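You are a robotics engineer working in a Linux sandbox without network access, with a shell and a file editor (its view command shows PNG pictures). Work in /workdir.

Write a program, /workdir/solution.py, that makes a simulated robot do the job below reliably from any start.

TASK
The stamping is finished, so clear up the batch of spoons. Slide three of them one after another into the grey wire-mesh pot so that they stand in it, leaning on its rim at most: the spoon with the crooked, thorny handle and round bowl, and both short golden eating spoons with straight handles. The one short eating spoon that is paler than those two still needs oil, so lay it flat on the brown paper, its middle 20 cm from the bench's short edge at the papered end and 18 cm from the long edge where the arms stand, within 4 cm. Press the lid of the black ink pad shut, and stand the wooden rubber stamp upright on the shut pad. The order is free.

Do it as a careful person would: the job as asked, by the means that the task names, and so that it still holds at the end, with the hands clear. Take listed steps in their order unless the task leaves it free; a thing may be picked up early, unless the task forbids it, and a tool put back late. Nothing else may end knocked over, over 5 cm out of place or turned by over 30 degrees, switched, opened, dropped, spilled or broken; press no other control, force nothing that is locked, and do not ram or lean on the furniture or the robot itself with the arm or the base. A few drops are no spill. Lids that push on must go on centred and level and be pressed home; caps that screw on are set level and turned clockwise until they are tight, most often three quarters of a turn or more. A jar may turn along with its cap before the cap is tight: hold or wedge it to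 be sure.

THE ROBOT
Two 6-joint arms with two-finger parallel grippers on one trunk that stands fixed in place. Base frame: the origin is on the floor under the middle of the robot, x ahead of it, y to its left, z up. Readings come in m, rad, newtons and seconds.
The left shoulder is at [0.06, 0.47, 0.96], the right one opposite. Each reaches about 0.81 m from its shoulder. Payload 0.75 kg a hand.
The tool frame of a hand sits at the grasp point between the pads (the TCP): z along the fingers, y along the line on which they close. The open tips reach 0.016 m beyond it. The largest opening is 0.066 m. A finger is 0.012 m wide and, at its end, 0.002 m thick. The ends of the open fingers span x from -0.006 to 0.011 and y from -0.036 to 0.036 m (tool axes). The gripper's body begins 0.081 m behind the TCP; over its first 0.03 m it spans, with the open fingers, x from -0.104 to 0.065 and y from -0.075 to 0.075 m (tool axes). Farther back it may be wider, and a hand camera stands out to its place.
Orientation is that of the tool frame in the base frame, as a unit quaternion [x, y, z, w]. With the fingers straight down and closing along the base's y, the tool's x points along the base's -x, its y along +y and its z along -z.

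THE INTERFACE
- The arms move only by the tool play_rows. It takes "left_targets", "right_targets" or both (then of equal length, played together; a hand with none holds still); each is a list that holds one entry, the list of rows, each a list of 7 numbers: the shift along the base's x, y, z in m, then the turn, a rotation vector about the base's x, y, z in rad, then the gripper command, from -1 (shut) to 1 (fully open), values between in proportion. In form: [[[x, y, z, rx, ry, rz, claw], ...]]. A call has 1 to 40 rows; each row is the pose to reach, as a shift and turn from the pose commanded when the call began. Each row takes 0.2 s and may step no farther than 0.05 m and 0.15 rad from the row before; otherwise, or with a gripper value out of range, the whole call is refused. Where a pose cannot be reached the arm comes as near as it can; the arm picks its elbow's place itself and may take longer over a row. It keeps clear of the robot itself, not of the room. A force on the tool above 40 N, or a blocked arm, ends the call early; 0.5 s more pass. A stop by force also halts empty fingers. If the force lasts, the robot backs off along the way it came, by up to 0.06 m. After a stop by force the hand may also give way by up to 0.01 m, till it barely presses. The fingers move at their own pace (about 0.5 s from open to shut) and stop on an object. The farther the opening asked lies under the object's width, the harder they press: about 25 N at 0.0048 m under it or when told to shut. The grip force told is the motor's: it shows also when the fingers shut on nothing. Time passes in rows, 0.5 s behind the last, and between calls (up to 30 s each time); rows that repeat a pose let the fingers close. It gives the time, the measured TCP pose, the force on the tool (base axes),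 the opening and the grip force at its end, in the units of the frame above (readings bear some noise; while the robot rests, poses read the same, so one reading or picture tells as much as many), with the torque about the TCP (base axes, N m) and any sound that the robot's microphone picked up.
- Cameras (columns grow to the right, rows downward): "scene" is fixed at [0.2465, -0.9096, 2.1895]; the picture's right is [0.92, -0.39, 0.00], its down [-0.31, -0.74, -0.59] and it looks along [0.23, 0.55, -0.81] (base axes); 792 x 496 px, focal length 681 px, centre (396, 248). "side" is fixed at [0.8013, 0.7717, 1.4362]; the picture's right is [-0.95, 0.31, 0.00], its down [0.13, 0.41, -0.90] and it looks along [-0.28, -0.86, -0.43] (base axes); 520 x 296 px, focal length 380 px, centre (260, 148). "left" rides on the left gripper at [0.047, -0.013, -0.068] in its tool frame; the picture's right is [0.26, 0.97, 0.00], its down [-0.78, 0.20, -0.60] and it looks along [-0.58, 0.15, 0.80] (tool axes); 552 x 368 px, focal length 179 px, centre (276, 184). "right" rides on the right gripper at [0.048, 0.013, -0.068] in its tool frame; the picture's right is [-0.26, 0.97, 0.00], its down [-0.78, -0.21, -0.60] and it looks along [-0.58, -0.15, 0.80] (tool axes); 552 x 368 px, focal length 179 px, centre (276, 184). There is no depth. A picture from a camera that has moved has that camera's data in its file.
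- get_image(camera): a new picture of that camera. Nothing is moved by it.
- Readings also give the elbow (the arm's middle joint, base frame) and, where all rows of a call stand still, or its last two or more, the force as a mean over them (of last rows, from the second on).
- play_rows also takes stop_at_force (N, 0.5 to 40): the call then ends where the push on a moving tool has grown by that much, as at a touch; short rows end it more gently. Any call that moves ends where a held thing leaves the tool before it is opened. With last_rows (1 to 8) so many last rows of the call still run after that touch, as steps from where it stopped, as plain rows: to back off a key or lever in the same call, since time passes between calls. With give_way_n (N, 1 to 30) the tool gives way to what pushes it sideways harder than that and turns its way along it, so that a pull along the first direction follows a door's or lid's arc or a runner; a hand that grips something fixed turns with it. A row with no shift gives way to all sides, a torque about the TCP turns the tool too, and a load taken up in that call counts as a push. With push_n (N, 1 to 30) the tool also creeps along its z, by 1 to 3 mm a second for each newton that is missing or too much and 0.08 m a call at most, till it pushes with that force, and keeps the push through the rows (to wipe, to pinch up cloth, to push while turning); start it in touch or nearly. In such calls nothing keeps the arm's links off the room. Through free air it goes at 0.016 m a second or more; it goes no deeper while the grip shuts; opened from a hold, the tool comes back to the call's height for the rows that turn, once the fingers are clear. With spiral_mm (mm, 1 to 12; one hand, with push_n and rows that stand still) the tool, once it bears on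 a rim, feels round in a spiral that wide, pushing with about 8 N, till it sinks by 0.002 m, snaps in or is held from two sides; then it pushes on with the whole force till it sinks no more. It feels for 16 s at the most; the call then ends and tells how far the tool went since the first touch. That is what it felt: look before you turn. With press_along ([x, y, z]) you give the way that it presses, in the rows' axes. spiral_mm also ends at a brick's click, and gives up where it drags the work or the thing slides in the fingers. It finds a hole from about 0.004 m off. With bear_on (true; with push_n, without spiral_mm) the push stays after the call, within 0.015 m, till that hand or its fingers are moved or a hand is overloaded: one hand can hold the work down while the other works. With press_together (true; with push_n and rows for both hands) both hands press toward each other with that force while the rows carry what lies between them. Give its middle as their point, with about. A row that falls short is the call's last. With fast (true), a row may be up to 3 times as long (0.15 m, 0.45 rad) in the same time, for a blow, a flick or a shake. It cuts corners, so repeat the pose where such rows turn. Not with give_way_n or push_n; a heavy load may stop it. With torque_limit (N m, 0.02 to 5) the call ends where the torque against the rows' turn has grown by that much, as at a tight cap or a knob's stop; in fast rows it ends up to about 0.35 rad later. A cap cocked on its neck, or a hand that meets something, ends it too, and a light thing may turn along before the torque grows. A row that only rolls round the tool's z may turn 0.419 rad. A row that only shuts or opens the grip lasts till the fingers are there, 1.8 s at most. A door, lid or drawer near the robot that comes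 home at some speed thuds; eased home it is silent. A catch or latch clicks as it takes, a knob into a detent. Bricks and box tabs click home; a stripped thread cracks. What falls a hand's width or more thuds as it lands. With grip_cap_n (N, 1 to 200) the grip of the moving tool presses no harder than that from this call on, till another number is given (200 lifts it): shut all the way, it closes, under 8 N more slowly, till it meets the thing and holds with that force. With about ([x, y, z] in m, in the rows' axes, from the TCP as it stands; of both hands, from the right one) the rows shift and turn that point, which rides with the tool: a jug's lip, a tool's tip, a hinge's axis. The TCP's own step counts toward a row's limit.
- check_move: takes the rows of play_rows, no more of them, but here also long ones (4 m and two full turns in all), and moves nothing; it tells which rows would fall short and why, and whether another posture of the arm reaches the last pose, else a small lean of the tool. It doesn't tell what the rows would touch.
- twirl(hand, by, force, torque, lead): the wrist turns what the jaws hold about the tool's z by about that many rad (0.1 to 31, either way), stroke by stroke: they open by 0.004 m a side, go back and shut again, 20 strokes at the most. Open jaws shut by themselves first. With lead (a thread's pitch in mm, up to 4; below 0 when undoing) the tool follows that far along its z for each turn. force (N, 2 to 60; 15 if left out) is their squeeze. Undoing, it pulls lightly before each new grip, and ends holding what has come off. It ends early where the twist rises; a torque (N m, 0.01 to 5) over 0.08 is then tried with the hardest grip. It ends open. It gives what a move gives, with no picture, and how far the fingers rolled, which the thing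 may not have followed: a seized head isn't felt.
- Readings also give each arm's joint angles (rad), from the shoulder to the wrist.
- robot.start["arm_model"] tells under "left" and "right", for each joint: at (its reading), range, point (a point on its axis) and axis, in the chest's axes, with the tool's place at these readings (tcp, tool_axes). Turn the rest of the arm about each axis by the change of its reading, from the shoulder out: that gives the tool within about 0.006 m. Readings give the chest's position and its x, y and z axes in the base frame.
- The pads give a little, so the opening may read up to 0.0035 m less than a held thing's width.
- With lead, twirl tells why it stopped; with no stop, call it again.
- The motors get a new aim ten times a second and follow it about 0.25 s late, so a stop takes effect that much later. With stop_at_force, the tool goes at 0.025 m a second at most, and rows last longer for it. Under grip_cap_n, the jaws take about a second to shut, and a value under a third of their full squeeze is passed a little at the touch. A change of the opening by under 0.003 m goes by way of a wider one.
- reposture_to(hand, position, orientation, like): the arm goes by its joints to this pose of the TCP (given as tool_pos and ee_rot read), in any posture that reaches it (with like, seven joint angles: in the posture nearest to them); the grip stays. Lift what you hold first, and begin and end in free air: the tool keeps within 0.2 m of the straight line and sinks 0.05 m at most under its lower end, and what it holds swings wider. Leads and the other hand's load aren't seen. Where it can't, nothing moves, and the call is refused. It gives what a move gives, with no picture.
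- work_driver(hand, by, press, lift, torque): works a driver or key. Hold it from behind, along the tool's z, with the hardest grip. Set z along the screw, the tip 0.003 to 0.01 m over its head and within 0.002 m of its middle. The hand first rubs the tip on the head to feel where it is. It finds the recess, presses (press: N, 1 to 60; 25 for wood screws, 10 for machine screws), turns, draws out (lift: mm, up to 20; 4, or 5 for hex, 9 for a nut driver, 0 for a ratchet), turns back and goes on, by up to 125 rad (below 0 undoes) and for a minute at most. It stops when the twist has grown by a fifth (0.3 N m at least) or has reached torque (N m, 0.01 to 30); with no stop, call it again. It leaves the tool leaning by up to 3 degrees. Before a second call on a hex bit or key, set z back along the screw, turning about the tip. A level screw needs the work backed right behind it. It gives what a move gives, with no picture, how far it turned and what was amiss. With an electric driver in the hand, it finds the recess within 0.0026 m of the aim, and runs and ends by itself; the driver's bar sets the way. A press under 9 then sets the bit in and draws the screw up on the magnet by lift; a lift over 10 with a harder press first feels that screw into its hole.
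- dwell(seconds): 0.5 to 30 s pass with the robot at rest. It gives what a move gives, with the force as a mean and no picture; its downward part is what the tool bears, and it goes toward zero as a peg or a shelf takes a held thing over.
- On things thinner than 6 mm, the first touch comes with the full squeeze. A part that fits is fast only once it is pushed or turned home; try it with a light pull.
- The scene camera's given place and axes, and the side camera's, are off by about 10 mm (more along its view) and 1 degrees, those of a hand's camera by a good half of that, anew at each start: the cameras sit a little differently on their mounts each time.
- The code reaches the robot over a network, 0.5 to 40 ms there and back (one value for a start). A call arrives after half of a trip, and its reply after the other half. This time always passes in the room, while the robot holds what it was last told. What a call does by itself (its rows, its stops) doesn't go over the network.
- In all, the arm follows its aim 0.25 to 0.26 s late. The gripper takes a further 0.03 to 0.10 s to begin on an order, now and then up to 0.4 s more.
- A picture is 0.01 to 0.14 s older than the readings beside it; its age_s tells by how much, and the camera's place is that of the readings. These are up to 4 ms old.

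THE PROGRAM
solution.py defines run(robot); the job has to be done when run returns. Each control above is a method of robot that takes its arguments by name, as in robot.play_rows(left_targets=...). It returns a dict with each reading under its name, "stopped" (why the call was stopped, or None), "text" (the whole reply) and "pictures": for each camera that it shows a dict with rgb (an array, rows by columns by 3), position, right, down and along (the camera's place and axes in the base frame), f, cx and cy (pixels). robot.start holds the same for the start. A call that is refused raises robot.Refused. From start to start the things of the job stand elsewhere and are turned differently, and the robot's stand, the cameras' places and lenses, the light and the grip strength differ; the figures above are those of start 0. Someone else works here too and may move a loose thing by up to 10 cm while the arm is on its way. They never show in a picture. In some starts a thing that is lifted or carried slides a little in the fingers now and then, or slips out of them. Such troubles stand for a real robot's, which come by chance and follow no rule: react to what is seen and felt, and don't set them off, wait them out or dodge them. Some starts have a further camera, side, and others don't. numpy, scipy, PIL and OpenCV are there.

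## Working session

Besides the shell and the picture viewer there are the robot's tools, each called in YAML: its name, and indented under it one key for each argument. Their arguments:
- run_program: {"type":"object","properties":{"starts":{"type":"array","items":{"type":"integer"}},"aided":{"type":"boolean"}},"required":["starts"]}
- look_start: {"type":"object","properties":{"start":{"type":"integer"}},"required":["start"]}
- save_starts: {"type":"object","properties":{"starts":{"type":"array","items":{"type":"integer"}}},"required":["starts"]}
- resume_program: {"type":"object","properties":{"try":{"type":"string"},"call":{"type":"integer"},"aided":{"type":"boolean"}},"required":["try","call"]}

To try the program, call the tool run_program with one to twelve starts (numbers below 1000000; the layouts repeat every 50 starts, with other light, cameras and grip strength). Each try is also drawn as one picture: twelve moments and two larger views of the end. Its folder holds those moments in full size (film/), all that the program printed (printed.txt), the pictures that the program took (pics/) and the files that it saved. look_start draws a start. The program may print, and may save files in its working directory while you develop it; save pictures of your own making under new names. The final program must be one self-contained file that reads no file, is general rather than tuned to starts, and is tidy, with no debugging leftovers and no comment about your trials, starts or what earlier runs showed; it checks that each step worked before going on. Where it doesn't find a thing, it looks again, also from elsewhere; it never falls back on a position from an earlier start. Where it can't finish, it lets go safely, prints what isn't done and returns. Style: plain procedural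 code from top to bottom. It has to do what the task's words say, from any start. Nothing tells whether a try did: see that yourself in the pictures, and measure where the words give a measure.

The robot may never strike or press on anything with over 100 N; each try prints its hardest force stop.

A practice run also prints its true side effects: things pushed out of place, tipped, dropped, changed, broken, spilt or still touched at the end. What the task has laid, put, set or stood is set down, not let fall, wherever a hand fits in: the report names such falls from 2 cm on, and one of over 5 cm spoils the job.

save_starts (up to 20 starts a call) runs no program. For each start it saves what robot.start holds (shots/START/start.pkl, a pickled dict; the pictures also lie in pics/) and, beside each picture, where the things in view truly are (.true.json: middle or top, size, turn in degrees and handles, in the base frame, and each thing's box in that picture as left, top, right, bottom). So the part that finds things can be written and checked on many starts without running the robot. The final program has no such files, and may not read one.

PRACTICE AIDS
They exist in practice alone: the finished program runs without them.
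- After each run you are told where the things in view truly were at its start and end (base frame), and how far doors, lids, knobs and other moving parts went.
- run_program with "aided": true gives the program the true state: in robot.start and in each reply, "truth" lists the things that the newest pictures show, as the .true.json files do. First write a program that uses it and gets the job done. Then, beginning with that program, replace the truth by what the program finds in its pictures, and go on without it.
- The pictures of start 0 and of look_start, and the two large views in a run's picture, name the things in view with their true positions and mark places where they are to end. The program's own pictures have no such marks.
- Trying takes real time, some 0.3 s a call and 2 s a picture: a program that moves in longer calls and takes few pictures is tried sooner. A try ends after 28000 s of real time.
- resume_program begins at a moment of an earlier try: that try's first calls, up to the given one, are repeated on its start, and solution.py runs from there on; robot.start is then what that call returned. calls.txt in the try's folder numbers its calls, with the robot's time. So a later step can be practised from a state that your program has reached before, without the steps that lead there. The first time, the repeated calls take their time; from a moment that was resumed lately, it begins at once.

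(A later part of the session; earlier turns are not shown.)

```bash
cd /workdir/dev && cat parts/10_head.py parts/20_camera.py
```

```text
"""Clear up the spoons, shut the ink pad and stand the stamp on it.

The hands first calibrate themselves against the texture of the bench top. All things are then
found by fitting their shapes to the pictures, and each step is planned for reach and clearance,
carried out and checked. Lengths are in metres, angles in radians, places in the base frame.
"""
import itertools

import cv2
import numpy as np
from scipy.optimize import minimize
from scipy.spatial.distance import cdist
from scipy.spatial.transform import Rotation

HANDS = ("right", "left")
BENCH_Z = 0.88
UP = np.array([0.0, 0.0, 1.0])
OPEN_GAP = 0.066
TIP = 0.016                     # how far the fingertips reach beyond the TCP

ARM = {}                        # per hand: geometry, calibration and what it was last told
STATE = {}                      # the robot, its newest readings, the fixed camera and the bench map
WORLD = {}                      # the things as last seen


class Trouble(Exception):
    """A step did not work out; the main loop looks again and decides anew."""


# ---------------------------------------------------------------- geometry

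def rot_z(a):
    c, s = np.cos(a), np.sin(a)
    return np.array([[c, -s, 0.0], [s, c, 0.0], [0.0, 0.0, 1.0]])


def rot_y(a):
    c, s = np.cos(a), np.sin(a)
    return np.array([[c, 0.0, s], [0.0, 1.0, 0.0], [-s, 0.0, c]])


def rot_x(a):
    c, s = np.cos(a), np.sin(a)
    return np.array([[1.0, 0.0, 0.0], [0.0, c, -s], [0.0, s, c]])


def rot_vec(v):
    return cv2.Rodrigues(np.asarray(v, float))[0]


def turn_between(a, b):
    """The rotation vector that takes the axes a to the axes b."""
    return Rotation.from_matrix(b @ a.T).as_rotvec()


def wrap(a):
    return (a + np.pi) % (2 * np.pi) - np.pi


def length(v):
    return np.linalg.norm(v, axis=-1)


def heading(a):
    return np.array([np.cos(a), np.sin(a), 0.0])


def on_bench(xy, height=0.0):
    return np.array([xy[0], xy[1], BENCH_Z + height])


def tool_axes(azimuth, tilt, roll=0.0):
    """Fingers down, tilted so that they point toward the azimuth, then rolled about themselves."""
    return rot_z(azimuth) @ rot_y(np.pi - tilt) @ rot_z(roll)


def robust_fit(residuals, guess, expected, spread, scales):
    """Gauss-Newton fit of x near expected +- spread; residuals beyond each scale in turn count less."""
    x = np.array(guess, float)
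    for scale in scales:
        r = residuals(x)
        jac = np.stack([(residuals(x + 1e-5 * e) - r).ravel() / 1e-5 for e in np.eye(len(x))], 1)
        weight = np.repeat(1 / (1 + (length(r) / scale) ** 2) ** 2, r.shape[1]) / scale ** 2
        normal = jac.T @ (jac * weight[:, None]) + np.diag(1 / spread ** 2)
        x -= np.linalg.solve(normal, jac.T @ (weight * r.ravel()) + (x - expected) / spread ** 2)
    return x


# ---------------------------------------------------------------- kinematics

JOINTS = [0, 1, 3, 4, 5, 6]     # the readings list a dummy joint in third place


def set_up_arms(start):
    for hand in HANDS:
        model = start["arm_model"][hand]
        point = np.array(model["point"])
        upper = point[3] - point[1]
        ARM[hand] = {
            "shoulder": point[1] + start["chest position"],
            "mirror": np.sign(model["axis"][0][2]),
            "upper": length(upper),
            "bend": np.arcsin(np.cross(UP, upper) @ model["axis"][1] / length(upper)) - model["at"][1],
            "fore": length(point[5] - point[3]),
            "tool": length(model["tcp"] - point[5]),
            "range": np.array(model["range"])[JOINTS],
            "offset": np.zeros(6),          # true joint angles less their readings
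            "slack": np.zeros(6),           # where in its friction band each joint stands, -1 to 1
            "sag": np.zeros(6),             # the middle of that band: commands less readings
            "grip": 1.0,
            "held": None,
        }
        ARM[hand]["told"] = np.array(start[hand + "_joint angles"])[JOINTS]


def arm_chain(hand, q):
    """Elbow, wrist, TCP and tool axes at the joint angles q."""
    arm = ARM[hand]
    waist = rot_z(arm["mirror"] * q[0])
    forearm = waist @ rot_y(q[1] + q[2])
    axes = forearm @ rot_z(arm["mirror"] * q[3]) @ rot_y(q[4]) @ rot_z(arm["mirror"] * q[5])
    elbow = arm["shoulder"] + arm["upper"] * (waist @ rot_y(q[1] + arm["bend"])[:, 2])
    wrist = elbow + arm["fore"] * forearm[:, 2]
    return elbow, wrist, wrist + arm["tool"] * axes[:, 2], axes


def forward(hand, q):
    return arm_chain(hand, q)[2:]


def inverse(hand, place, axes, spare=1.0):
    """Joint angles for a tool pose (elbow up, wrist bent down), or None if no spare reach is left."""
    arm = ARM[hand]
    w = place - arm["tool"] * axes[:, 2] - arm["shoulder"]
    cos_elbow = (w @ w - arm["upper"] ** 2 - arm["fore"] ** 2) / (2 * arm["upper"] * arm["fore"])
    if abs(cos_elbow) > 0.98 - 0.03 * spare:
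        return None
    elbow = np.arccos(cos_elbow)
    azimuth = np.arctan2(w[1], w[0])
    lean = np.arctan2(np.hypot(w[0], w[1]), w[2]) - np.arctan2(
        arm["fore"] * np.sin(elbow), arm["upper"] + arm["fore"] * cos_elbow)
    m = (rot_z(azimuth) @ rot_y(lean + elbow)).T @ axes
    q = np.array([azimuth, lean - arm["bend"], elbow + arm["bend"], np.arctan2(m[1, 2], m[0, 2]),
                  np.arccos(np.clip(m[2, 2], -1, 1)), np.arctan2(m[2, 1], -m[2, 0])])
    q[[0, 3, 5]] *= arm["mirror"]
    reading = q - arm["offset"]
    to_limit = min((reading - arm["range"][:, 0]).min(), (arm["range"][:, 1] - reading).min())
    return q if min(to_limit, q[4] - 0.2, 1.9 - abs(q[3])) > 0.04 + 0.1 * spare else None


def other_hand(hand):
    return HANDS[1 - HANDS.index(hand)]


def read_joints(hand):
    return np.array(STATE["readings"][hand + "_joint angles"])[JOINTS]


def joints(hand):
    return read_joints(hand) + ARM[hand]["offset"]


def tool_pose(hand):
    return forward(hand, joints(hand))


def finger_gap(hand):
    return STATE["readings"][hand + "_finger_gap"]


# ---------------------------------------------------------------- cameras

CELL = 0.002                    # the grid on which pictures of the bench top are compared
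GRID = np.stack(np.meshgrid(np.arange(0.16, 0.96, CELL), np.arange(-0.56, 0.68, CELL), indexing="ij"), -1)


def make_view(camera, picture):
    """A picture with its camera's data; a hand's picture also keeps the arm's readings."""
    axes = np.array([picture["right"], picture["down"], picture["along"]], float).T
    view = {"camera": camera, "rgb": np.ascontiguousarray(picture["rgb"][..., :3]), "f": picture["f"],
            "centre": np.array([picture["cx"], picture["cy"]]), "place": np.array(picture["position"], float),
            "axes": Rotation.from_matrix(axes).as_matrix()}
    if camera in HANDS:
        view["joints"], view["gap"] = read_joints(camera), finger_gap(camera)
    return view


def place_view(view, correction):
    """The view with its camera where the joint offsets, or the fixed camera's shift and turn, put it."""
    if view["camera"] in HANDS:
        place, axes = forward(view["camera"], view["joints"] + correction)
        mount_place, mount_axes = ARM[view["camera"]]["mount"]
        return dict(view, place=place + axes @ mount_place, axes=axes @ mount_axes)
    return dict(view, **shifted(STATE["scene given"], correction))


def shifted(camera, change):
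    return {"place": camera["place"] + change[:3], "axes": rot_vec(change[3:]) @ camera["axes"]}


def project(view, points):
    """Pixel coordinates of points; those behind the camera land far outside the picture."""
    local = (points - view["place"]) @ view["axes"]
    depth = local[..., 2:]
    return np.where(depth > 0.005, view["centre"] + view["f"] * local[..., :2] / np.maximum(depth, 0.005), -9e3)


def back_project(view, pixels, z=BENCH_Z):
    rays = np.c_[(pixels - view["centre"]) / view["f"], np.ones(len(pixels))] @ view["axes"].T
    return view["place"] + rays * ((z - view["place"][2]) / rays[:, 2:])


def sample(image, pixels):
    """Interpolated values of an image at pixel coordinates of any shape; zero outside it."""
    flat = (pixels.reshape(-1, 2) - 0.5).astype(np.float32)
    block = np.zeros((-(-len(flat) // 1024) * 1024, 2), np.float32)
    block[:len(flat)] = flat
    values = cv2.remap(image, block.reshape(-1, 1024, 2), None, cv2.INTER_LINEAR)
    return values.reshape(len(block), -1)[:len(flat)].reshape(pixels.shape[:-1] + image.shape[2:])


def blur(image, sigma):
    return cv2.GaussianBlur(image, (0, 0), sigma)


def grow(mask, size):
    return cv2.dilate(mask.astype(np.uint8), np.ones((size, size), np.uint8)) > 0


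def plane(cells, height=0.0):
    return np.dstack([cells, np.full(cells.shape[:2], BENCH_Z + height)])


# ---------------------------------------------------------------- calibration

def finger_edges(gap):
    """The fingers' outer, end and inner edges that a hand's camera sees, as pairs of tool points."""
    edges = []
    for side in (-1, 1):
        y = side * gap / 2
        near, far = (0.0085, y, 0.0162), (-0.0012, y, 0.0162)
        three = [((0.0085, y + side * 0.0022, 0.0162), (0.0148, y + side * 0.0147, -0.0138)),
                 (far, near), ((-0.0187, y + side * 0.0047, -0.0338), far)]
        edges += [edge[::side] for edge in three]
    return np.array(edges)


def edge_normals(ends):
    along = ends[..., 1, :] - ends[..., 0, :]
    return np.stack([along[..., 1], -along[..., 0]], -1) / length(along)[..., None]


def calibrate_mount(hand, views):
    """Find where the camera sits on the hand from the outline of the open fingers."""
    place, axes = forward(hand, views[0]["joints"])
    given = dict(views[0], place=axes.T @ (views[0]["place"] - place), axes=axes.T @ views[0]["axes"])
    grey = np.max([view["rgb"].mean(2) for view in views], 0).astype(np.float32)
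    edges = finger_edges(views[0]["gap"])
    which = np.repeat(np.arange(6), [14, 3, 14] * 2)
    share = np.concatenate([np.linspace(0.15, 0.85, n) for n in [14, 3, 14] * 2])[:, None]
    points = edges[which, 0] * (1 - share) + edges[which, 1] * share

    outward = edge_normals(project(given, edges))[which]
    shifts = np.array(list(itertools.product(np.arange(-0.018, 0.019, 0.0015), repeat=3)))
    pixels = project(given, points - shifts[:, None])
    soft = np.clip(blur(grey, 1.5), 40, 100)
    contrast = (sample(soft, pixels + 3 * outward) - sample(soft, pixels - 3 * outward)).mean(1)
    change = np.r_[shifts[contrast.argmax()], 0, 0, 0]

    for reach in (6, 3):
        camera = dict(given, **shifted(given, change))
        outward = edge_normals(project(camera, edges))[which][:, None]
        across = project(camera, points)[:, None] + np.arange(-reach, reach, 0.25)[:, None] * outward
        step = sample(grey, across + 0.75 * outward) - sample(grey, across - 0.75 * outward)
        found = across[np.arange(len(points)), step.argmax(1)]

        def misses(x):
            ends = project(dict(given, **shifted(given, x)), edges)
            return ((found - ends[which, 0]) * edge_normals(ends)[which]).sum(1, keepdims=True)

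        change = robust_fit(misses, change, 0, np.repeat([0.01, 0.007], 3), (4, 2, 1, 1, 0.6, 0.6))
    if np.median(abs(misses(change))) > 1:
        raise Trouble("the fingers of the %s hand were not found in its pictures" % hand)
    mount = shifted(given, change)
    ARM[hand]["mount"] = mount["place"], mount["axes"]


def finger_mask(view):
    """Where in a hand's picture its own fingers are."""
    mount_place, mount_axes = ARM[view["camera"]]["mount"]
    ends = project(dict(view, place=mount_place, axes=mount_axes), finger_edges(view["gap"]))
    wedges = np.zeros(view["rgb"].shape[:2], np.uint8)
    for side, three in zip((-1, 1), (ends[:3], ends[3:])):
        outer, _, inner = three[:, ::side]
        corners = [outer[0] + 12 * (outer[1] - outer[0]), outer[0], inner[1], inner[1] + 12 * (inner[0] - inner[1])]
        cv2.fillPoly(wedges, [np.int32(corners)], 1)
    below = np.arange(len(wedges))[:, None] > ends[..., 1].min() + 25
    dark = view["rgb"].max(2) < 90
    return grow(wedges, 7) | grow(dark & below & grow(wedges, 91), 5)


def bench_texture(view):
    """The fine pattern of the bench top on the grid, and how far each cell can be trusted."""
    points = plane(GRID)
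    pixels = project(view, points)
    height = view["place"][2] - BENCH_Z
    grey = np.log(view["rgb"].astype(np.float32).mean(2) + 8)
    grey = blur(grey, np.clip(0.4 * CELL * view["f"] / height, 0.3, 1.5))
    usable = ~grow(view["rgb"].max(2) < 65, 5)
    if view["camera"] in HANDS:
        usable &= ~finger_mask(view)
    distance = length(points - view["place"])
    seen = ((sample(usable.astype(np.float32), pixels) > 0.99) & (distance < 2.6 * height)).astype(np.float32)
    flat = sample(grey, pixels) * seen
    fine, coarse = (blur(flat, s) / (blur(seen, s) + 1e-4) for s in (0.8, 4))
    footprint = distance ** 2 / height / view["f"]
    return np.tanh((fine - coarse) / 0.04) * seen, seen / (1 + (footprint / 0.003) ** 2).astype(np.float32)


def match_patches(texture, reference, reach, half, stride):
    """Pairs of places on the grid at which two textures show the same patch of bench."""
    (pattern, trust), (other, other_trust) = texture, reference
    size = 2 * half + 1
    shared = cv2.blur(((trust > 0) & grow(other_trust > 0, reach)).astype(np.float32), (size, size)) > 0.9
    padded = np.pad(other, reach + half)
    here, there = [], []
    for i, j in np.argwhere(shared[half:-half:stride, half:-half:stride]) * stride + half:
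        patch = pattern[i - half:i + half + 1, j - half:j + half + 1]
        fit = cv2.matchTemplate(padded[i:i + size + 2 * reach, j:j + size + 2 * reach], patch, cv2.TM_CCOEFF_NORMED)
        a, b = np.unravel_index(fit.argmax(), fit.shape)
        if fit[a, b] > 0.45 and 0 < min(a, b) and max(a, b) < 2 * reach:
            lines = fit[a - 1:a + 2, b], fit[a, b - 1:b + 2]
            part = [(v[0] - v[2]) / min(2 * (v[0] - 2 * v[1] + v[2]), -1e-6) for v in lines]
            here.append(GRID[i, j])
            there.append(GRID[i, j] + (np.array([a, b]) + part - reach) * CELL)
    lift = np.full((len(here), 1), BENCH_Z)
    return np.c_[np.reshape(here, (-1, 2)), lift], np.c_[np.reshape(there, (-1, 2)), lift]


def consistent(here, there):
    """Those pairs of places that agree on one mapping of the bench's plane."""
    if len(here) >= 12:
        agree = cv2.findHomography(here[:, :2], there[:, :2], cv2.RANSAC, 0.003, maxIters=5000)[1]
        if agree is not None and agree.sum() >= 12:
            return here[agree.ravel() > 0], there[agree.ravel() > 0]
    return here[:0], there[:0]


OFFSET_SPREAD = np.array([0.01, 0.012, 0.02, 0.025, 0.035, 0.04])    # how far off the joints' readings may be
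PLAY = np.array([0.002, 0.002, 0.003, 0.005, 0.005, 0.005])             # and how much that varies between poses


def calibrate_arms(scene, hand_views):
    """Find the joint offsets of both arms and the fixed camera's true pose, and map the bench top."""
    STATE["scene given"] = {"place": scene["place"], "axes": scene["axes"]}
    views = [scene] + hand_views
    spread = np.r_[OFFSET_SPREAD, OFFSET_SPREAD, [0.012] * 3, [0.015] * 3, np.tile(PLAY, len(hand_views))]
    fix = np.zeros(len(spread))

    def placed(x):
        x = x.reshape(-1, 6)
        return [place_view(scene, x[2])] + [place_view(view, x[HANDS.index(view["camera"])] + play)
                                            for view, play in zip(hand_views, x[3:])]

    def misses(x):
        now = placed(x)
        return np.vstack([back_project(now[i], a) - back_project(now[j], b) for i, a, j, b in links])[:, :2]

    for reach, half, stride, scales in ((40, 14, 14, (0.05, 0.02, 0.01, 0.005, 0.003)),
                                        (6, 12, 12, (0.005, 0.003, 0.002)), (3, 10, 10, (0.002, 0.0015, 0.001))):
        now = placed(fix)
        textures = [bench_texture(view) for view in now]
        links = []
        for j, i in itertools.combinations(range(len(views)), 2):
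            here, there = consistent(*match_patches(textures[i], textures[j], reach, half, stride))
            few = slice(None, None, len(here) // 60 + 1)
            if len(here):
                links.append((i, project(now[i], here[few]), j, project(now[j], there[few])))
        for hand in HANDS:
            if sum(len(a) for i, a, _, _ in links if views[i]["camera"] == hand) < 50:
                raise Trouble("the %s hand could not be calibrated on the bench top" % hand)
        fix = robust_fit(misses, fix, 0, spread, scales)
    for hand, offset in zip(HANDS, fix.reshape(-1, 6)):
        ARM[hand]["offset"] = ARM[hand]["usual offset"] = offset
    STATE["scene fix"] = fix[12:18]
    views = placed(fix)
    patterns, trusts = np.array([bench_texture(view) for view in views]).transpose(1, 0, 2, 3)
    STATE["map"] = (patterns * trusts).sum(0) / (trusts.sum(0) + 0.2), trusts.sum(0)
    return views


def register(view):
    """Line a hand's picture up with the bench map, which also trims that arm's offsets where it now is."""
    arm = ARM[view["camera"]]
    view = place_view(view, arm["offset"])
    here, there = consistent(*match_patches(bench_texture(view), STATE["map"], 4, 9, 6))
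    if len(here) >= 25:
        pixels = project(view, here)
        arm["offset"] = robust_fit(lambda x: (back_project(place_view(view, x), pixels) - there)[:, :2],
                                   arm["offset"], arm["usual offset"], PLAY, (0.003, 0.002, 0.0015))
    return place_view(view, arm["offset"])
```

```bash
cd /workdir/dev && cat parts/25_shapes.py parts/30_move.py parts/35_survey.py
```

```text
# ---------------------------------------------------------------- shapes

# A thing is a dict with its kind, place and axes. The origin is on its underside, and x points to a spoon's
# bowl, to the ink pad's hinge and along the stamp's block. Spoon outlines are rows of x, lower y, upper y in mm.
OUTLINE = {
    "eating spoon": np.array([
        (-86, -3, 3), (-83, -7, 7), (-77, -8.5, 8.5), (-60, -8.2, 8.2), (-40, -7, 7), (0, -5, 5), (18, -4.5, 4.5),
        (24, -7, 7), (31, -12, 12), (40, -17, 17), (50, -19.7, 19.7), (60, -20, 20), (70, -18, 18),
        (78, -13.5, 13.5), (83, -8, 8), (86, -2, 2)]) / 1000,
    "thorn spoon": np.array([
        (-104, 3, 8), (-95, -2, 9), (-80, -4, 6), (-66, -5, 3), (-49, -5, 2), (-41, -5, 7), (-33, -4, 7),
        (-26, -4, 2), (-17, -2, 3), (-7, 2, 10), (2, 5, 15), (8, 5, 13), (14, 4, 9), (23, 1, 7), (31, -5, 7),
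        (39, -4, 6), (46, -10, 10), (56, -20, 20), (66, -25, 25), (77, -27, 27), (88, -25, 25), (97, -18, 18),
        (102, -10, 10), (104, -3, 3)]) / 1000,
}
SPOON_MIDDLE = {"eating spoon": 0.007, "thorn spoon": 0.009}      # height of the spoon's long axis
POT_RADIUS, POT_HEIGHT, POT_FLOOR = 0.039, 0.097, 0.004
PAD_HALF = np.array([0.034, 0.053])
PAD_HEIGHT, SHUT_HEIGHT = 0.014, 0.017
HINGE = np.array([0.037, 0.0, 0.009])
LID_LENGTH = 0.072
STAMP_BALL, BALL_RADIUS = 0.062, 0.016
BOTTLE_RADIUS, BOTTLE_SHOULDER, BOTTLE_TOP = 0.045, 0.14, 0.21


def carried(thing, points):
    """Points, or spheres with their radius last, from a thing's own frame into the base frame."""
    points = np.array(points, float)
    points[..., :3] = thing["place"] + points[..., :3] @ thing["axes"].T
    return points


def ring(radius, z, count):
    angle = np.arange(count) * 2 * np.pi / count
    return np.c_[radius * np.cos(angle), radius * np.sin(angle), np.full(count, z)]


def spheres(points, radius):
    return np.c_[np.reshape(points, (-1, 3)), np.full(np.size(points) // 3, radius)]


def spoon_edges(kind, x):
    table = OUTLINE[kind]
    return np.interp(x, table[:, 0], table[:, 1]), np.interp(x, table[:, 0], table[:, 2])


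def spoon_spheres(kind):
    balls = []
    for x in np.arange(OUTLINE[kind][0, 0] + 0.005, OUTLINE[kind][-1, 0], 0.01):
        low, high = spoon_edges(kind, x)
        spare = max((high - low) / 2 - 0.007, 0)
        for y in np.linspace(-spare, spare, int(spare / 0.007 + 1.75)) if spare > 0.002 else [0]:
            balls.append((x, (low + high) / 2 + y, SPOON_MIDDLE[kind], 0.007))
    return np.array(balls)


def lid_point(angle, along, across=0.0, above=0.0):
    """A point of the lid in the pad's frame: along from the hinge, above its middle plane on the outer side."""
    return HINGE + rot_y(angle) @ np.array([-along, across, above + 0.003])


def lid_spheres(angle):
    return spheres([lid_point(angle, a, b) for a in (0.012, 0.028, 0.044, 0.056, 0.067)
                    for b in np.linspace(-0.05, 0.05, 11)], 0.005)


SPHERES = {
    "eating spoon": spoon_spheres("eating spoon"),
    "thorn spoon": spoon_spheres("thorn spoon"),
    "pot": np.vstack([spheres(ring(POT_RADIUS, POT_HEIGHT - 0.001, 40), 0.002)]
                     + [spheres(ring(POT_RADIUS, z, 20), 0.002) for z in np.arange(0.01, 0.09, 0.015)]),
    "pad": spheres(list(itertools.product((-0.027, -0.009, 0.009, 0.027), np.linspace(-0.046, 0.046, 7), [0.008])), 0.009),
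    "stamp": np.array([(0, 0, STAMP_BALL, BALL_RADIUS), (0, 0, 0.035, 0.012), (-0.02, 0, 0.01, 0.015),
                       (0, 0, 0.01, 0.015), (0.02, 0, 0.01, 0.015)]),
    "bottle": np.vstack([spheres([(0, 0, z) for z in np.arange(0.02, 0.13, 0.025)], BOTTLE_RADIUS + 0.003),
                         spheres([(0, 0, 0.165)] + [(x, 0, 0.195) for x in np.arange(-0.02, 0.1, 0.02)], 0.022)]),
}


def spheres_of(thing):
    own = SPHERES[thing["kind"]]
    return carried(thing, np.vstack([own, lid_spheres(thing["lid"])]) if thing["kind"] == "pad" else own)


def thing_spheres(*left_out):
    """The spheres of all that stands on the bench."""
    held = [ARM[hand]["held"]["thing"] for hand in HANDS if ARM[hand]["held"]]
    return np.vstack([spheres_of(thing) for thing in WORLD.values()
                      if not any(thing is other for other in (*left_out, *held))])


# The gripper in its tool frame, in mm. A finger's y counts from the face of its pad.
FINGER = np.array([(3.5, 2, 11, 5), (3, 3.5, 3, 6.5), (-2, 6, -8, 7), (8, 6, -8, 7), (-6, 9, -20, 8.5), (9, 9, -20, 8.5),
                   (-10, 11, -35, 10.5), (11, 11, -35, 10.5), (-14, 12, -52, 13), (14, 12, -52, 13)]) / 1000
BODY = np.array([(0, -58, -84, 23), (0, -32, -84, 25), (0, 0, -92, 34), (0, 32, -84, 25), (0, 58, -84, 23),
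                 (46, -10, -82, 18), (46, 10, -82, 18), (-20, 0, -115, 33), (-68, 0, -113, 30), (-95, 0, -113, 30),
                 (0, 0, -150, 38), (0, 0, -190, 40), (0, 0, -225, 38)]) / 1000


def gripper_spheres(place, axes, gap):
    finger = FINGER + (0, gap / 2, 0, 0)
    return carried({"place": place, "axes": axes}, np.vstack([finger, finger * (1, -1, 1, 1), BODY]))


def arm_spheres(hand, q, gap):
    """The fingers, then the gripper's body and the forearm."""
    elbow, wrist, place, axes = arm_chain(hand, q)
    return np.vstack([gripper_spheres(place, axes, gap), spheres(np.linspace(wrist, elbow, 7)[1:], 0.045)])


def in_hand(held, place, axes):
    """The held thing as it lies when the tool has this pose."""
    return dict(held["thing"], place=place + axes @ held["place"], axes=axes @ held["axes"])


def hold_of(thing, place, axes):
    return {"thing": thing, "place": axes.T @ (thing["place"] - place), "axes": axes.T @ thing["axes"]}


def tool_for(held, place, axes):
    """The tool pose that gives the held thing this pose."""
    tool = axes @ held["axes"].T
    return place - tool @ held["place"], tool


def near(these, those, reach):
    """Those of the first spheres that come within reach of the box round the second."""
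    low, high = (those[:, :3] - those[:, 3:]).min(0), (those[:, :3] + those[:, 3:]).max(0)
    return these[np.maximum(low - these[:, :3], these[:, :3] - high).max(1) < these[:, 3] + reach]


def room_between(these, those, most=0.05):
    those = near(those, these, most)
    these = near(these, those, most) if len(those) else those
    return min(most, (cdist(these[:, :3], those[:, :3]) - these[:, 3:] - those[:, 3]).min(initial=most))


def height_of(balls):
    return (balls[:, 2] - balls[:, 3]).min() - BENCH_Z


def loaded_spheres(hand, q, gap):
    held = ARM[hand]["held"]
    return np.vstack([arm_spheres(hand, q, gap)] + ([spheres_of(in_hand(held, *forward(hand, q)))] if held else []))


def travel_room(hand, q, gap, obstacles):
    """How far the arm and its load are from the things and from the low clutter on the bench."""
    balls = loaded_spheres(hand, q, gap)
    return min(room_between(balls, obstacles), 0.4 * (height_of(balls) - 0.015))


# ---------------------------------------------------------------- moving

FRICTION = np.array([0.0025, 0.018, 0.01, 0.004, 0.005, 0.003])    # how far each joint trails its command


def steps_between(hand, a, b, shift, turn):
    """Joint angles from a (left out) to b, in steps that move the tool by shift and turn at most."""
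    for count in itertools.count(1):
        path = np.linspace(a, b, count + 1)
        poses = [forward(hand, q) for q in path]
        if all(length(q[0] - p[0]) <= shift and np.trace(p[1].T @ q[1]) >= 1 + 2 * np.cos(turn)
               for p, q in zip(poses, poses[1:])):
            return list(path[1:])


def send(hand, commands):
    """Play joint commands as rows of tool poses."""
    arm = ARM[hand]
    commands = [q for a, b in zip([arm["told"]] + commands, commands) for q in steps_between(hand, a, b, 0.049, 0.135)]
    while commands:
        place, axes = forward(hand, arm["told"])
        rows = []
        while commands and len(rows) < 40 and (not rows or length(rows[-1][3:6]) < 1.3):
            arm["told"] = commands.pop(0)
            goal, goal_axes = forward(hand, arm["told"])
            rows.append([float(v) for v in (*(goal - place), *turn_between(axes, goal_axes), arm["grip"])])
        reply = STATE["readings"] = STATE["robot"].play_rows(**{hand + "_targets": [rows]})
        if reply["stopped"]:
            arm["told"], arm["slack"] = read_joints(hand) + arm["sag"], np.zeros(6)
            raise Trouble("the %s arm was stopped: %s" % (hand, reply["stopped"]))


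def follow(hand, path, touching=False):
    """Move through true joint angles, leading each joint by its friction and its sag."""
    arm = ARM[hand]
    commands = []
    for before, q in zip([joints(hand)] + path, path):
        arm["slack"] = np.clip(arm["slack"] + (q - before) / 0.002, -1, 1)
        commands.append(q - arm["offset"] + arm["sag"] + arm["slack"] * FRICTION)
    send(hand, commands)
    if not touching:
        arm["sag"] = arm["told"] - read_joints(hand) - arm["slack"] * FRICTION


def line_path(hand, start, goal, step):
    """Joint angles along the straight line between two tool poses, or None if it leaves the reach."""
    turn = turn_between(start[1], goal[1])
    count = int(max(length(goal[0] - start[0]), 0.25 * length(turn)) / step) + 1
    path = [inverse(hand, start[0] + share * (goal[0] - start[0]), rot_vec(share * turn) @ start[1], 0.0)
            for share in np.arange(1, count + 1) / count]
    return None if any(q is None for q in path) else path


def glide(hand, place, axes, step=0.015, touching=False):
    """Move the tool along a straight line, by step a row."""
    path = line_path(hand, tool_pose(hand), (place, axes), step)
    if path is None:
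        raise Trouble("the %s arm cannot reach its goal" % hand)
    follow(hand, path, touching)


def lower(hand, place, axes):
    """Come down to a tool pose in ever shorter moves, so that the joints' play is taken up before the last."""
    for height in (0.025, 0.009):
        glide(hand, place + height * UP, axes)
    for _ in range(3):
        glide(hand, place, axes, 0.005)
        miss = tool_pose(hand)[0] - place
        if abs(miss[2]) < 0.0018 and length(miss) < 0.004:
            break


def set_gap(hand, gap):
    ARM[hand]["grip"] = 2 * gap / OPEN_GAP - 1
    send(hand, [ARM[hand]["told"]] * 2)


def hand_spheres(hand):
    """The spheres of an arm and its load where they now are."""
    return loaded_spheres(hand, joints(hand), finger_gap(hand))


def travel(hand, goal, gap=None):
    """Go to the joint angles goal through free air, over an arch that is high enough."""
    if goal is None:
        raise Trouble("the %s arm cannot reach its goal" % hand)
    start = joints(hand)
    obstacles = np.vstack([thing_spheres(), hand_spheres(other_hand(hand))])
    widest = max(finger_gap(hand), gap or 0)
    options = []
    for rise in np.arange(0, 0.61, 0.1):
        lift = np.array([0, rise, 0, 0, 0, 0])
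        for corners in ([start, (start + goal) / 2 - lift, goal], [start, start - lift, goal - lift, goal]):
            path = [q for a, b in zip(corners, corners[1:]) if a is not b
                    for q in steps_between(hand, a, b, 0.04, 0.125)]
            room = min(travel_room(hand, q, widest, obstacles) for q in path)
            options.append((room, path))
        enough = min(0.03, *(travel_room(hand, q, widest, obstacles) - 0.002 for q in (start, goal)))
        if max(room for room, _ in options) >= enough:
            break
    room, path = max(options, key=lambda option: min(option[0], enough))
    if room < min(enough, 0.004):
        raise Trouble("no free way was found for the %s arm" % hand)
    if gap is not None:
        ARM[hand]["grip"] = 2 * gap / OPEN_GAP - 1
    follow(hand, path + [goal] * 2)


# ---------------------------------------------------------------- surveying

# Joint angles, alike for the two mirrored arms, from which a hand sees the bench from 0.25 m above it or more.
SURVEY = np.array([(0.95, 0.14, 1.05, 0.0, 2.05, 0.0), (0.8, 0.42, 0.7, 0.25, 1.45, -2.6),
                   (0.3, 0.35, 0.8, -0.25, 1.7, -1.3), (0.15, -0.22, 1.4, 0.2, 2.05, 0.2)])
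REST = np.array([0.5, -0.46, 1.68, 0.0, 1.93, 0.0])


def take(camera):
    return make_view(camera, STATE["robot"].get_image(camera=camera)["pictures"][camera])


def first_survey():
    """Look the bench over from well above it and calibrate the arms and cameras on these pictures."""
    views = []
    for hand in HANDS:
        own = []
        for q in SURVEY:
            follow(hand, steps_between(hand, joints(hand), q, 0.04, 0.125))
            own.append(take(hand))
        follow(hand, steps_between(hand, joints(hand), REST, 0.04, 0.125))
        calibrate_mount(hand, own)
        views += own
    return calibrate_arms(take("scene"), views)


def look(camera):
    """A new picture with its camera's calibrated pose."""
    view = take(camera)
    return register(view) if camera in HANDS else place_view(view, STATE["scene fix"])
```

```bash
cd /workdir/dev && cat parts/50_plan.py parts/60_steps.py
```

```text
# ---------------------------------------------------------------- planning

UNFIT = -1.0                    # the worth of a pose that cannot be reached
SPOON_GAP = 0.042               # the opening with which a spoon is approached
HOVER = 0.07


def best_of(worth, low, high, tries):
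    """Search a box at random, then ever nearer to the best finds; gives the best worth and its point."""
    random = np.random.default_rng(0)
    low, high = np.array(low, float), np.array(high, float)
    found = [(worth(x), x) for x in random.uniform(low, high, (tries, len(low)))]
    for spread in (0.15, 0.08, 0.04, 0.02):
        found = sorted(found, key=lambda find: -find[0])[:8]
        for _, x in found[:]:
            near = np.clip(x + random.normal(0, spread, (tries // 60, len(low))) * (high - low), low, high)
            found += [(worth(y), y) for y in near]
    return max(found, key=lambda find: find[0])


def merit(room, enough=0.02):
    """Room to spare counts in full up to about enough, and hardly beyond."""
    return enough * np.tanh(room / enough) if room > 0 else 2 * room


def room_along(hand, poses, gap, obstacles):
    """The least room of the arm over tool poses that it passes in one go; UNFIT if it cannot."""
    path = []
    for place, axes in poses:
        path.append(inverse(hand, place, axes))
        if path[-1] is None or abs(path[-1] - path[0]).max() > 1.2:
            return UNFIT
    balls = np.array([arm_spheres(hand, q, gap) for q in path])
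    body = balls[:, 2 * len(FINGER):].reshape(-1, 4)
    return min(room_between(balls.reshape(-1, 4), obstacles), 0.4 * height_of(body))


def raised(pose, height):
    return pose[0] + height * UP, pose[1]


# Where a spoon can be held: x and y in its frame and the direction of its handle there.
NECK = {"eating spoon": (0.02, 0.0, 0.0), "thorn spoon": (0.02, 0.005, -0.2)}
LETTING_GAP = {"eating spoon": 0.033, "thorn spoon": 0.026}


def spoon_grasp(spoon, flip, pitch, lean):
    """A tool pose at the spoon's neck with the fingertips just off the bench; pitch points them toward the handle's end."""
    x, y, direction = NECK[spoon["kind"]]
    along = spoon["axes"] @ heading(direction)
    axes = rot_z(np.arctan2(along[1], along[0])) @ rot_x(lean) @ rot_y(np.pi + pitch) @ rot_z(np.pi * (flip > 0))
    place = carried(spoon, (x, y, SPOON_MIDDLE[spoon["kind"]])) - axes @ (0.0035, 0, 0.009)
    tips = place + np.array(list(itertools.product((-0.001, 0.0085), (-0.006, 0.006), [TIP]))) @ axes.T
    return place + (spoon["place"][2] + 0.003 + 0.008 * abs(np.sin(lean)) - tips[:, 2].min()) * UP, axes


def grasp_worth(hand, grasp, gap, obstacles):
    return merit(room_along(hand, [raised(grasp, h) for h in (0, 0.03, HOVER)], gap, obstacles))


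def spoon_in_pot(kind, azimuth, lean, spin, out, aside, lift=0.0):
    """The pose of a spoon that leans toward the azimuth; its handle's end is out and aside from the pot's middle."""
    axes = rot_z(azimuth) @ rot_y(lean - np.pi / 2) @ rot_x(spin)
    foot = WORLD["pot"]["place"] + rot_z(azimuth) @ (out, aside, POT_FLOOR + lift)
    end = OUTLINE[kind][0]
    return foot - axes @ (end[0], end[1:].mean(), SPOON_MIDDLE[kind]), axes


def lean_on_rim(out, aside):
    return np.arctan2(np.sqrt(max((POT_RADIUS - 0.005) ** 2 - aside ** 2, 0)) - out, POT_HEIGHT - POT_FLOOR)


def way_into_pot(held, azimuth, lean, spin, out, aside, lift):
    """Tool poses from above the pot down to where the spoon is let go."""
    way = []
    for share in (1.0, 0.75, 0.5, 0.25, 0.0):
        foot = np.array([out, aside]) * (1 - 0.6 * share)
        height = lift + share * (POT_HEIGHT + 0.015 - lift)
        way.append(tool_for(held, *spoon_in_pot(held["thing"]["kind"], azimuth, lean, spin, *foot, height)))
    return way


def backed_off(pose):
    return pose[0] - 0.045 * pose[1][:, 2] + 0.015 * UP, pose[1]


POT_CHOICES = [-np.pi, 0.13, -1.1, -0.015, -0.016, 0.003], [np.pi, 0.4, 1.1, 0.018, 0.016, 0.014]


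def pot_worth(hand, held, choice, obstacles):
    """Besides room, this favours a spoon set down near the wall and leaning away, so that the next can follow."""
    azimuth, lean, spin, out, _, lift = choice
    way = way_into_pot(held, *choice)
    room = room_along(hand, way[::2] + [backed_off(way[-1])], LETTING_GAP[held["thing"]["kind"]], obstacles)
    if room == UNFIT:
        return UNFIT
    spoon = np.array([spheres_of(in_hand(held, *pose)) for pose in way])
    entering = room_between(spoon[:3].reshape(-1, 4), obstacles)
    inside = room_between(spoon[3:].reshape(-1, 4), obstacles)
    return (1.5 * merit(room, 0.012) + merit(entering) + merit(inside, 0.006) + 0.35 * out - 0.4 * lift
            + 0.005 * np.cos(azimuth) - 0.003 * spin ** 2 + 0.02 * min(lean, 0.2))


def spoon_laid(held, spot, yaw, dx, dy):
    """The tool pose that lays the held spoon flat near a spot."""
    return tool_for(held, on_bench(spot + (dx, dy), 0.001), rot_z(yaw))


def lay_choices(leeway):
    return [-np.pi, -leeway, -leeway], [np.pi, leeway, leeway]


def lay_worth(spot):
    def worth(hand, held, choice, obstacles):
        pose = spoon_laid(held, spot, *choice)
        free = room_between(spheres_of(in_hand(held, *pose)), np.vstack([obstacles, STATE["clutter"]]))
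        return grasp_worth(hand, pose, SPOON_GAP, obstacles) + 1.5 * merit(free) - 0.4 * length(choice[1:])
    return worth


GRASP_CHOICES = [-1, -0.5, -0.45], [1, 0.75, 0.45]


def plan_spoon(spoon, end_worth, end_choices):
    """The hand and grasp that suit both picking a spoon up and what is then done with it."""
    obstacles = thing_spheres(spoon)
    plans = []
    for hand in HANDS:
        def worth(x):
            grasp = spoon_grasp(spoon, *x[:3])
            first = grasp_worth(hand, grasp, SPOON_GAP, obstacles)
            if first < -0.02:
                return 2 * UNFIT + first
            return 1.5 * first - 0.06 * x[2] ** 2 - 0.01 * x[1] ** 2 + end_worth(hand, hold_of(spoon, *grasp), x[3:], obstacles)

        value, x = best_of(worth, GRASP_CHOICES[0] + end_choices[0], GRASP_CHOICES[1] + end_choices[1], 1500)
        plans.append((value, hand, x))
    return max(plans, key=lambda plan: plan[0])


def way_of_lid(pad, across, azimuth, tilt, roll):
    """Tool poses that bring the shut fingertips down behind the lid and then along its arc onto the pad."""
    axes = tool_axes(azimuth, tilt, roll)
    points = [lid_point(pad["lid"], 0.056, across, 0.026)]
    points += [lid_point(angle, 0.056, across, 0.003 + 0.003 * np.sin(angle)) for angle in np.linspace(pad["lid"], 0, 8)]
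    way = [(carried(pad, point) - axes @ (0.0035, 0, TIP), axes) for point in points]
    return [raised(way[0], 0.045)] + way


def plan_lid(pad):
    everything, others = thing_spheres(), thing_spheres(pad)
    plans = []
    for hand in HANDS:
        def worth(x):
            way = way_of_lid(pad, *x)
            behind = room_along(hand, [way[0], raised(way[1], 0.02), way[1]], 0, everything)
            if behind == UNFIT:
                return 2 * UNFIT
            return merit(behind) + merit(room_along(hand, way[1::2], 0, others)) - 0.02 * x[2] ** 2 - 3 * x[0] ** 2

        value, x = best_of(worth, [-0.04, -np.pi, 0, -np.pi], [0.04, np.pi, 0.7, np.pi], 600)
        plans.append((value, hand, x))
    return max(plans, key=lambda plan: plan[0])


def stamp_grasp(stamp, azimuth, tilt, roll):
    axes = tool_axes(azimuth, tilt, roll)
    return carried(stamp, (0, 0, STAMP_BALL)) - axes @ (0.003, 0, 0.003), axes


def stamp_on_pad(held, yaw):
    return tool_for(held, carried(WORLD["pad"], (0, 0, SHUT_HEIGHT)), rot_z(yaw))


def plan_stamp(stamp):
    obstacles = thing_spheres(stamp)
    plans = []
    for hand in HANDS:
        def worth(x):
            grasp = stamp_grasp(stamp, *x[:3])
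            closing = grasp[1][:, 1]
            return (grasp_worth(hand, grasp, OPEN_GAP, obstacles) - 0.02 * x[1] ** 2 - 0.05 * closing[2] ** 2
                    - 0.004 * (closing @ stamp["axes"][:, 0]) ** 2
                    + grasp_worth(hand, stamp_on_pad(hold_of(stamp, *grasp), x[3]), OPEN_GAP, obstacles))

        value, x = best_of(worth, [-np.pi, 0, -np.pi, -np.pi], [np.pi, 0.7, np.pi, np.pi], 600)
        plans.append((value, hand, x))
    return max(plans, key=lambda plan: plan[0])


SIGHT = np.array([-np.sin(0.25), 0.0, np.cos(0.25)])     # the line of sight, in tool axes, that is clearest of the fingers


def viewpoint(hand, target, steep, distance, busy=()):
    """Joint angles from which the hand sees the target from about this elevation and distance, clear of busy spheres."""
    others = np.vstack([hand_spheres(other_hand(hand)), *busy]) + (0, 0, 0, 0.02)
    obstacles = np.vstack([thing_spheres(), others])
    blocking = others[length(others[:, :3] - target) > 0.1]

    def pose(x):
        axes = tool_axes(*x[:3])
        return target - x[3] * axes @ SIGHT - axes @ ARM[hand]["mount"][0], axes

    def worth(x):
        place, axes = pose(x)
        q = inverse(hand, place, axes)
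        if q is None:
            return UNFIT
        sight = axes @ SIGHT
        line = spheres(target - np.linspace(0.05, x[3], 12)[:, None] * sight, 0.02)
        return (3 * merit(travel_room(hand, q, OPEN_GAP, obstacles)) + 0.5 * merit(room_between(line, blocking))
                - 0.1 * abs(x[3] - distance) - 0.05 * (np.arcsin(-sight[2]) - steep) ** 2
                - 0.002 * abs(q - joints(hand)).max())

    value, x = best_of(worth, [-np.pi, 0, -np.pi, distance], [np.pi, 1.3, np.pi, 0.7], 480)
    return inverse(hand, *pose(x)) if value > -0.02 else None


# ---------------------------------------------------------------- the steps of the job

def rest(*hands):
    for hand in hands:
        if abs(joints(hand) - REST).max() > 0.1:
            travel(hand, REST, None if ARM[hand]["held"] else OPEN_GAP)


def worthwhile(plan, what):
    if plan[0] < -0.01:
        raise Trouble("no way was found to " + what)
    return plan[1:]


def approach(hand, thing, pose_for, gap):
    """Hover over the pose that the thing calls for, look at it again and give that pose anew."""
    rest(other_hand(hand))
    travel(hand, inverse(hand, *raised(pose_for(thing), HOVER), 0.0), gap)
    before = pose_for(thing)
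    refind(thing, [look(hand)])
    pose = pose_for(thing)
    if length(pose[0] - before[0]) > 0.015 or length(turn_between(before[1], pose[1])) > 0.2:
        raise Trouble("the %s is no longer where it was" % thing["name"])
    return pose


def check_hold(hand):
    if finger_gap(hand) < 0.003:
        name = ARM[hand]["held"]["thing"]["name"]
        ARM[hand]["held"] = None
        raise Trouble("the %s is not in the %s hand" % (name, hand))


def pick_up(hand, thing, grasp_for, gap):
    grasp = approach(hand, thing, grasp_for, gap)
    lower(hand, *grasp)
    set_gap(hand, 0)
    ARM[hand]["held"] = hold_of(thing, *tool_pose(hand))
    check_hold(hand)
    glide(hand, *raised(grasp, 0.045))
    check_hold(hand)


def let_go(hand, gap):
    held = ARM[hand]["held"]
    held["thing"].update(in_hand(held, *tool_pose(hand)))
    ARM[hand]["held"] = None
    set_gap(hand, gap)


def shut_lid():
    pad = WORLD["pad"]
    hand, choice = worthwhile(plan_lid(pad), "get behind the lid")
    approach(hand, pad, lambda _: raised(way_of_lid(pad, *choice)[0], -0.04), OPEN_GAP / 2)
    way = way_of_lid(pad, *choice)
    ARM[hand]["grip"] = -1.0
    glide(hand, *way[0])
    glide(hand, *way[1])
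    follow(hand, [q for a, b in zip(way[1:], way[2:]) for q in line_path(hand, a, b, 0.007) or []], touching=True)
    glide(hand, *raised(way[-1], -0.005), 0.003, touching=True)
    stands_over = (tool_pose(hand)[0] - way[-1][0])[2]
    ARM[hand]["grip"] = 0.0
    glide(hand, *raised(way[-1], HOVER))
    pad["lid"] = 0.0
    refind(pad, [look(hand)])
    if pad["lid"] > 0.1 or stands_over > 0.012:
        raise Trouble("the lid has not shut")


def slide_into_pot(hand):
    """Bring the held spoon over the pot, have the other hand check both, and lower it in."""
    held, pot = ARM[hand]["held"], WORLD["pot"]
    spoon, watcher = held["thing"], other_hand(hand)
    choice = None
    for _ in range(5):
        obstacles = thing_spheres()
        if choice is None:
            value, choice = best_of(lambda x: pot_worth(hand, held, x, obstacles), *POT_CHOICES, 900)
            worthwhile((value, choice), "get the %s into the pot" % spoon["name"])
        way = way_into_pot(held, *choice)
        travel(hand, inverse(hand, *raised(way[0], 0.01), 0.0))
        glide(hand, *way[0])
        check_hold(hand)
        busy = [gripper_spheres(*pose, OPEN_GAP) for pose in way + [backed_off(way[-1])]]
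        travel(watcher, viewpoint(watcher, pot["place"] + 0.11 * UP, 0.6, 0.28, busy), OPEN_GAP)
        views = [look(watcher), look("scene")]
        refind(pot, views)
        refind_held(hand, views)
        before, way = way, way_into_pot(held, *choice)
        if length(way[0][0] - before[0][0]) < 0.012 and length(turn_between(way[0][1], before[0][1])) < 0.1:
            break
        choice = None
        rest(watcher)
    else:
        raise Trouble("the %s could not be lined up with the pot" % spoon["name"])

    glide(hand, *way[0])
    for pose in way[1:]:
        glide(hand, *pose, 0.01, touching=True)
        if (tool_pose(hand)[0] - pose[0])[2] > 0.007:
            break
    above_floor = (tool_pose(hand)[0] - way[-1][0])[2]
    if above_floor > 0.035:
        glide(hand, *way[0])
        raise Trouble("the %s caught on something in the pot" % spoon["name"])
    let_go(hand, LETTING_GAP[spoon["kind"]])
    azimuth, _, spin, out, aside, _ = choice
    spoon["place"], spoon["axes"] = spoon_in_pot(spoon["kind"], azimuth, lean_on_rim(out, aside), spin, out, aside)
    glide(hand, *backed_off(tool_pose(hand)))
    views = [look(watcher)]
    rest(watcher)
    travel(hand, viewpoint(hand, pot["place"] + 0.05 * UP, np.pi / 2, 0.25), OPEN_GAP)
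    views += [look(hand), look("scene")]
    refind(pot, views)
    refind_in_pot(spoon, views)


def pot_spoon(spoon):
    hand, choice = worthwhile(plan_spoon(spoon, pot_worth, POT_CHOICES), "take the %s to the pot" % spoon["name"])
    pick_up(hand, spoon, lambda _: spoon_grasp(spoon, *choice[:3]), SPOON_GAP)
    slide_into_pot(hand)


def lay_down(hand, spot, leeway):
    held, obstacles, worth = ARM[hand]["held"], thing_spheres(), lay_worth(spot)
    value, choice = best_of(lambda x: worth(hand, held, x, obstacles), *lay_choices(leeway), 480)
    worthwhile((value, choice), "lay the %s down" % held["thing"]["name"])
    pose = spoon_laid(held, spot, *choice)
    travel(hand, inverse(hand, *raised(pose, 0.045), 0.0))
    check_hold(hand)
    look(hand)
    lower(hand, *pose)
    let_go(hand, SPOON_GAP)
    glide(hand, *raised(pose, HOVER))
    held["thing"]["place"][2] = BENCH_Z
    refind(held["thing"], [look(hand)])


def lay_pale_spoon():
    spoon, spot = WORLD["pale spoon"], STATE["oiling spot"]
    hand, choice = worthwhile(plan_spoon(spoon, lay_worth(spot), lay_choices(0.015)), "move the pale spoon")
    pick_up(hand, spoon, lambda _: spoon_grasp(spoon, *choice[:3]), SPOON_GAP)
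    lay_down(hand, spot, 0.015)


def stand_stamp():
    stamp, pad = WORLD["stamp"], WORLD["pad"]
    hand, choice = worthwhile(plan_stamp(stamp), "move the stamp")
    pick_up(hand, stamp, lambda _: stamp_grasp(stamp, *choice[:3]), OPEN_GAP)
    held = ARM[hand]["held"]
    travel(hand, inverse(hand, *raised(stamp_on_pad(held, choice[3]), 0.04), 0.0))
    check_hold(hand)
    views = [look(hand)]
    refind_held(hand, views)
    refind(pad, views)
    pose = stamp_on_pad(held, choice[3])
    lower(hand, *raised(pose, 0.005))
    glide(hand, *raised(pose, -0.002), 0.004, touching=True)
    let_go(hand, OPEN_GAP)
    glide(hand, *raised(pose, HOVER))
    views = [look(hand)]
    refind(pad, views)
    refind(stamp, views)
```

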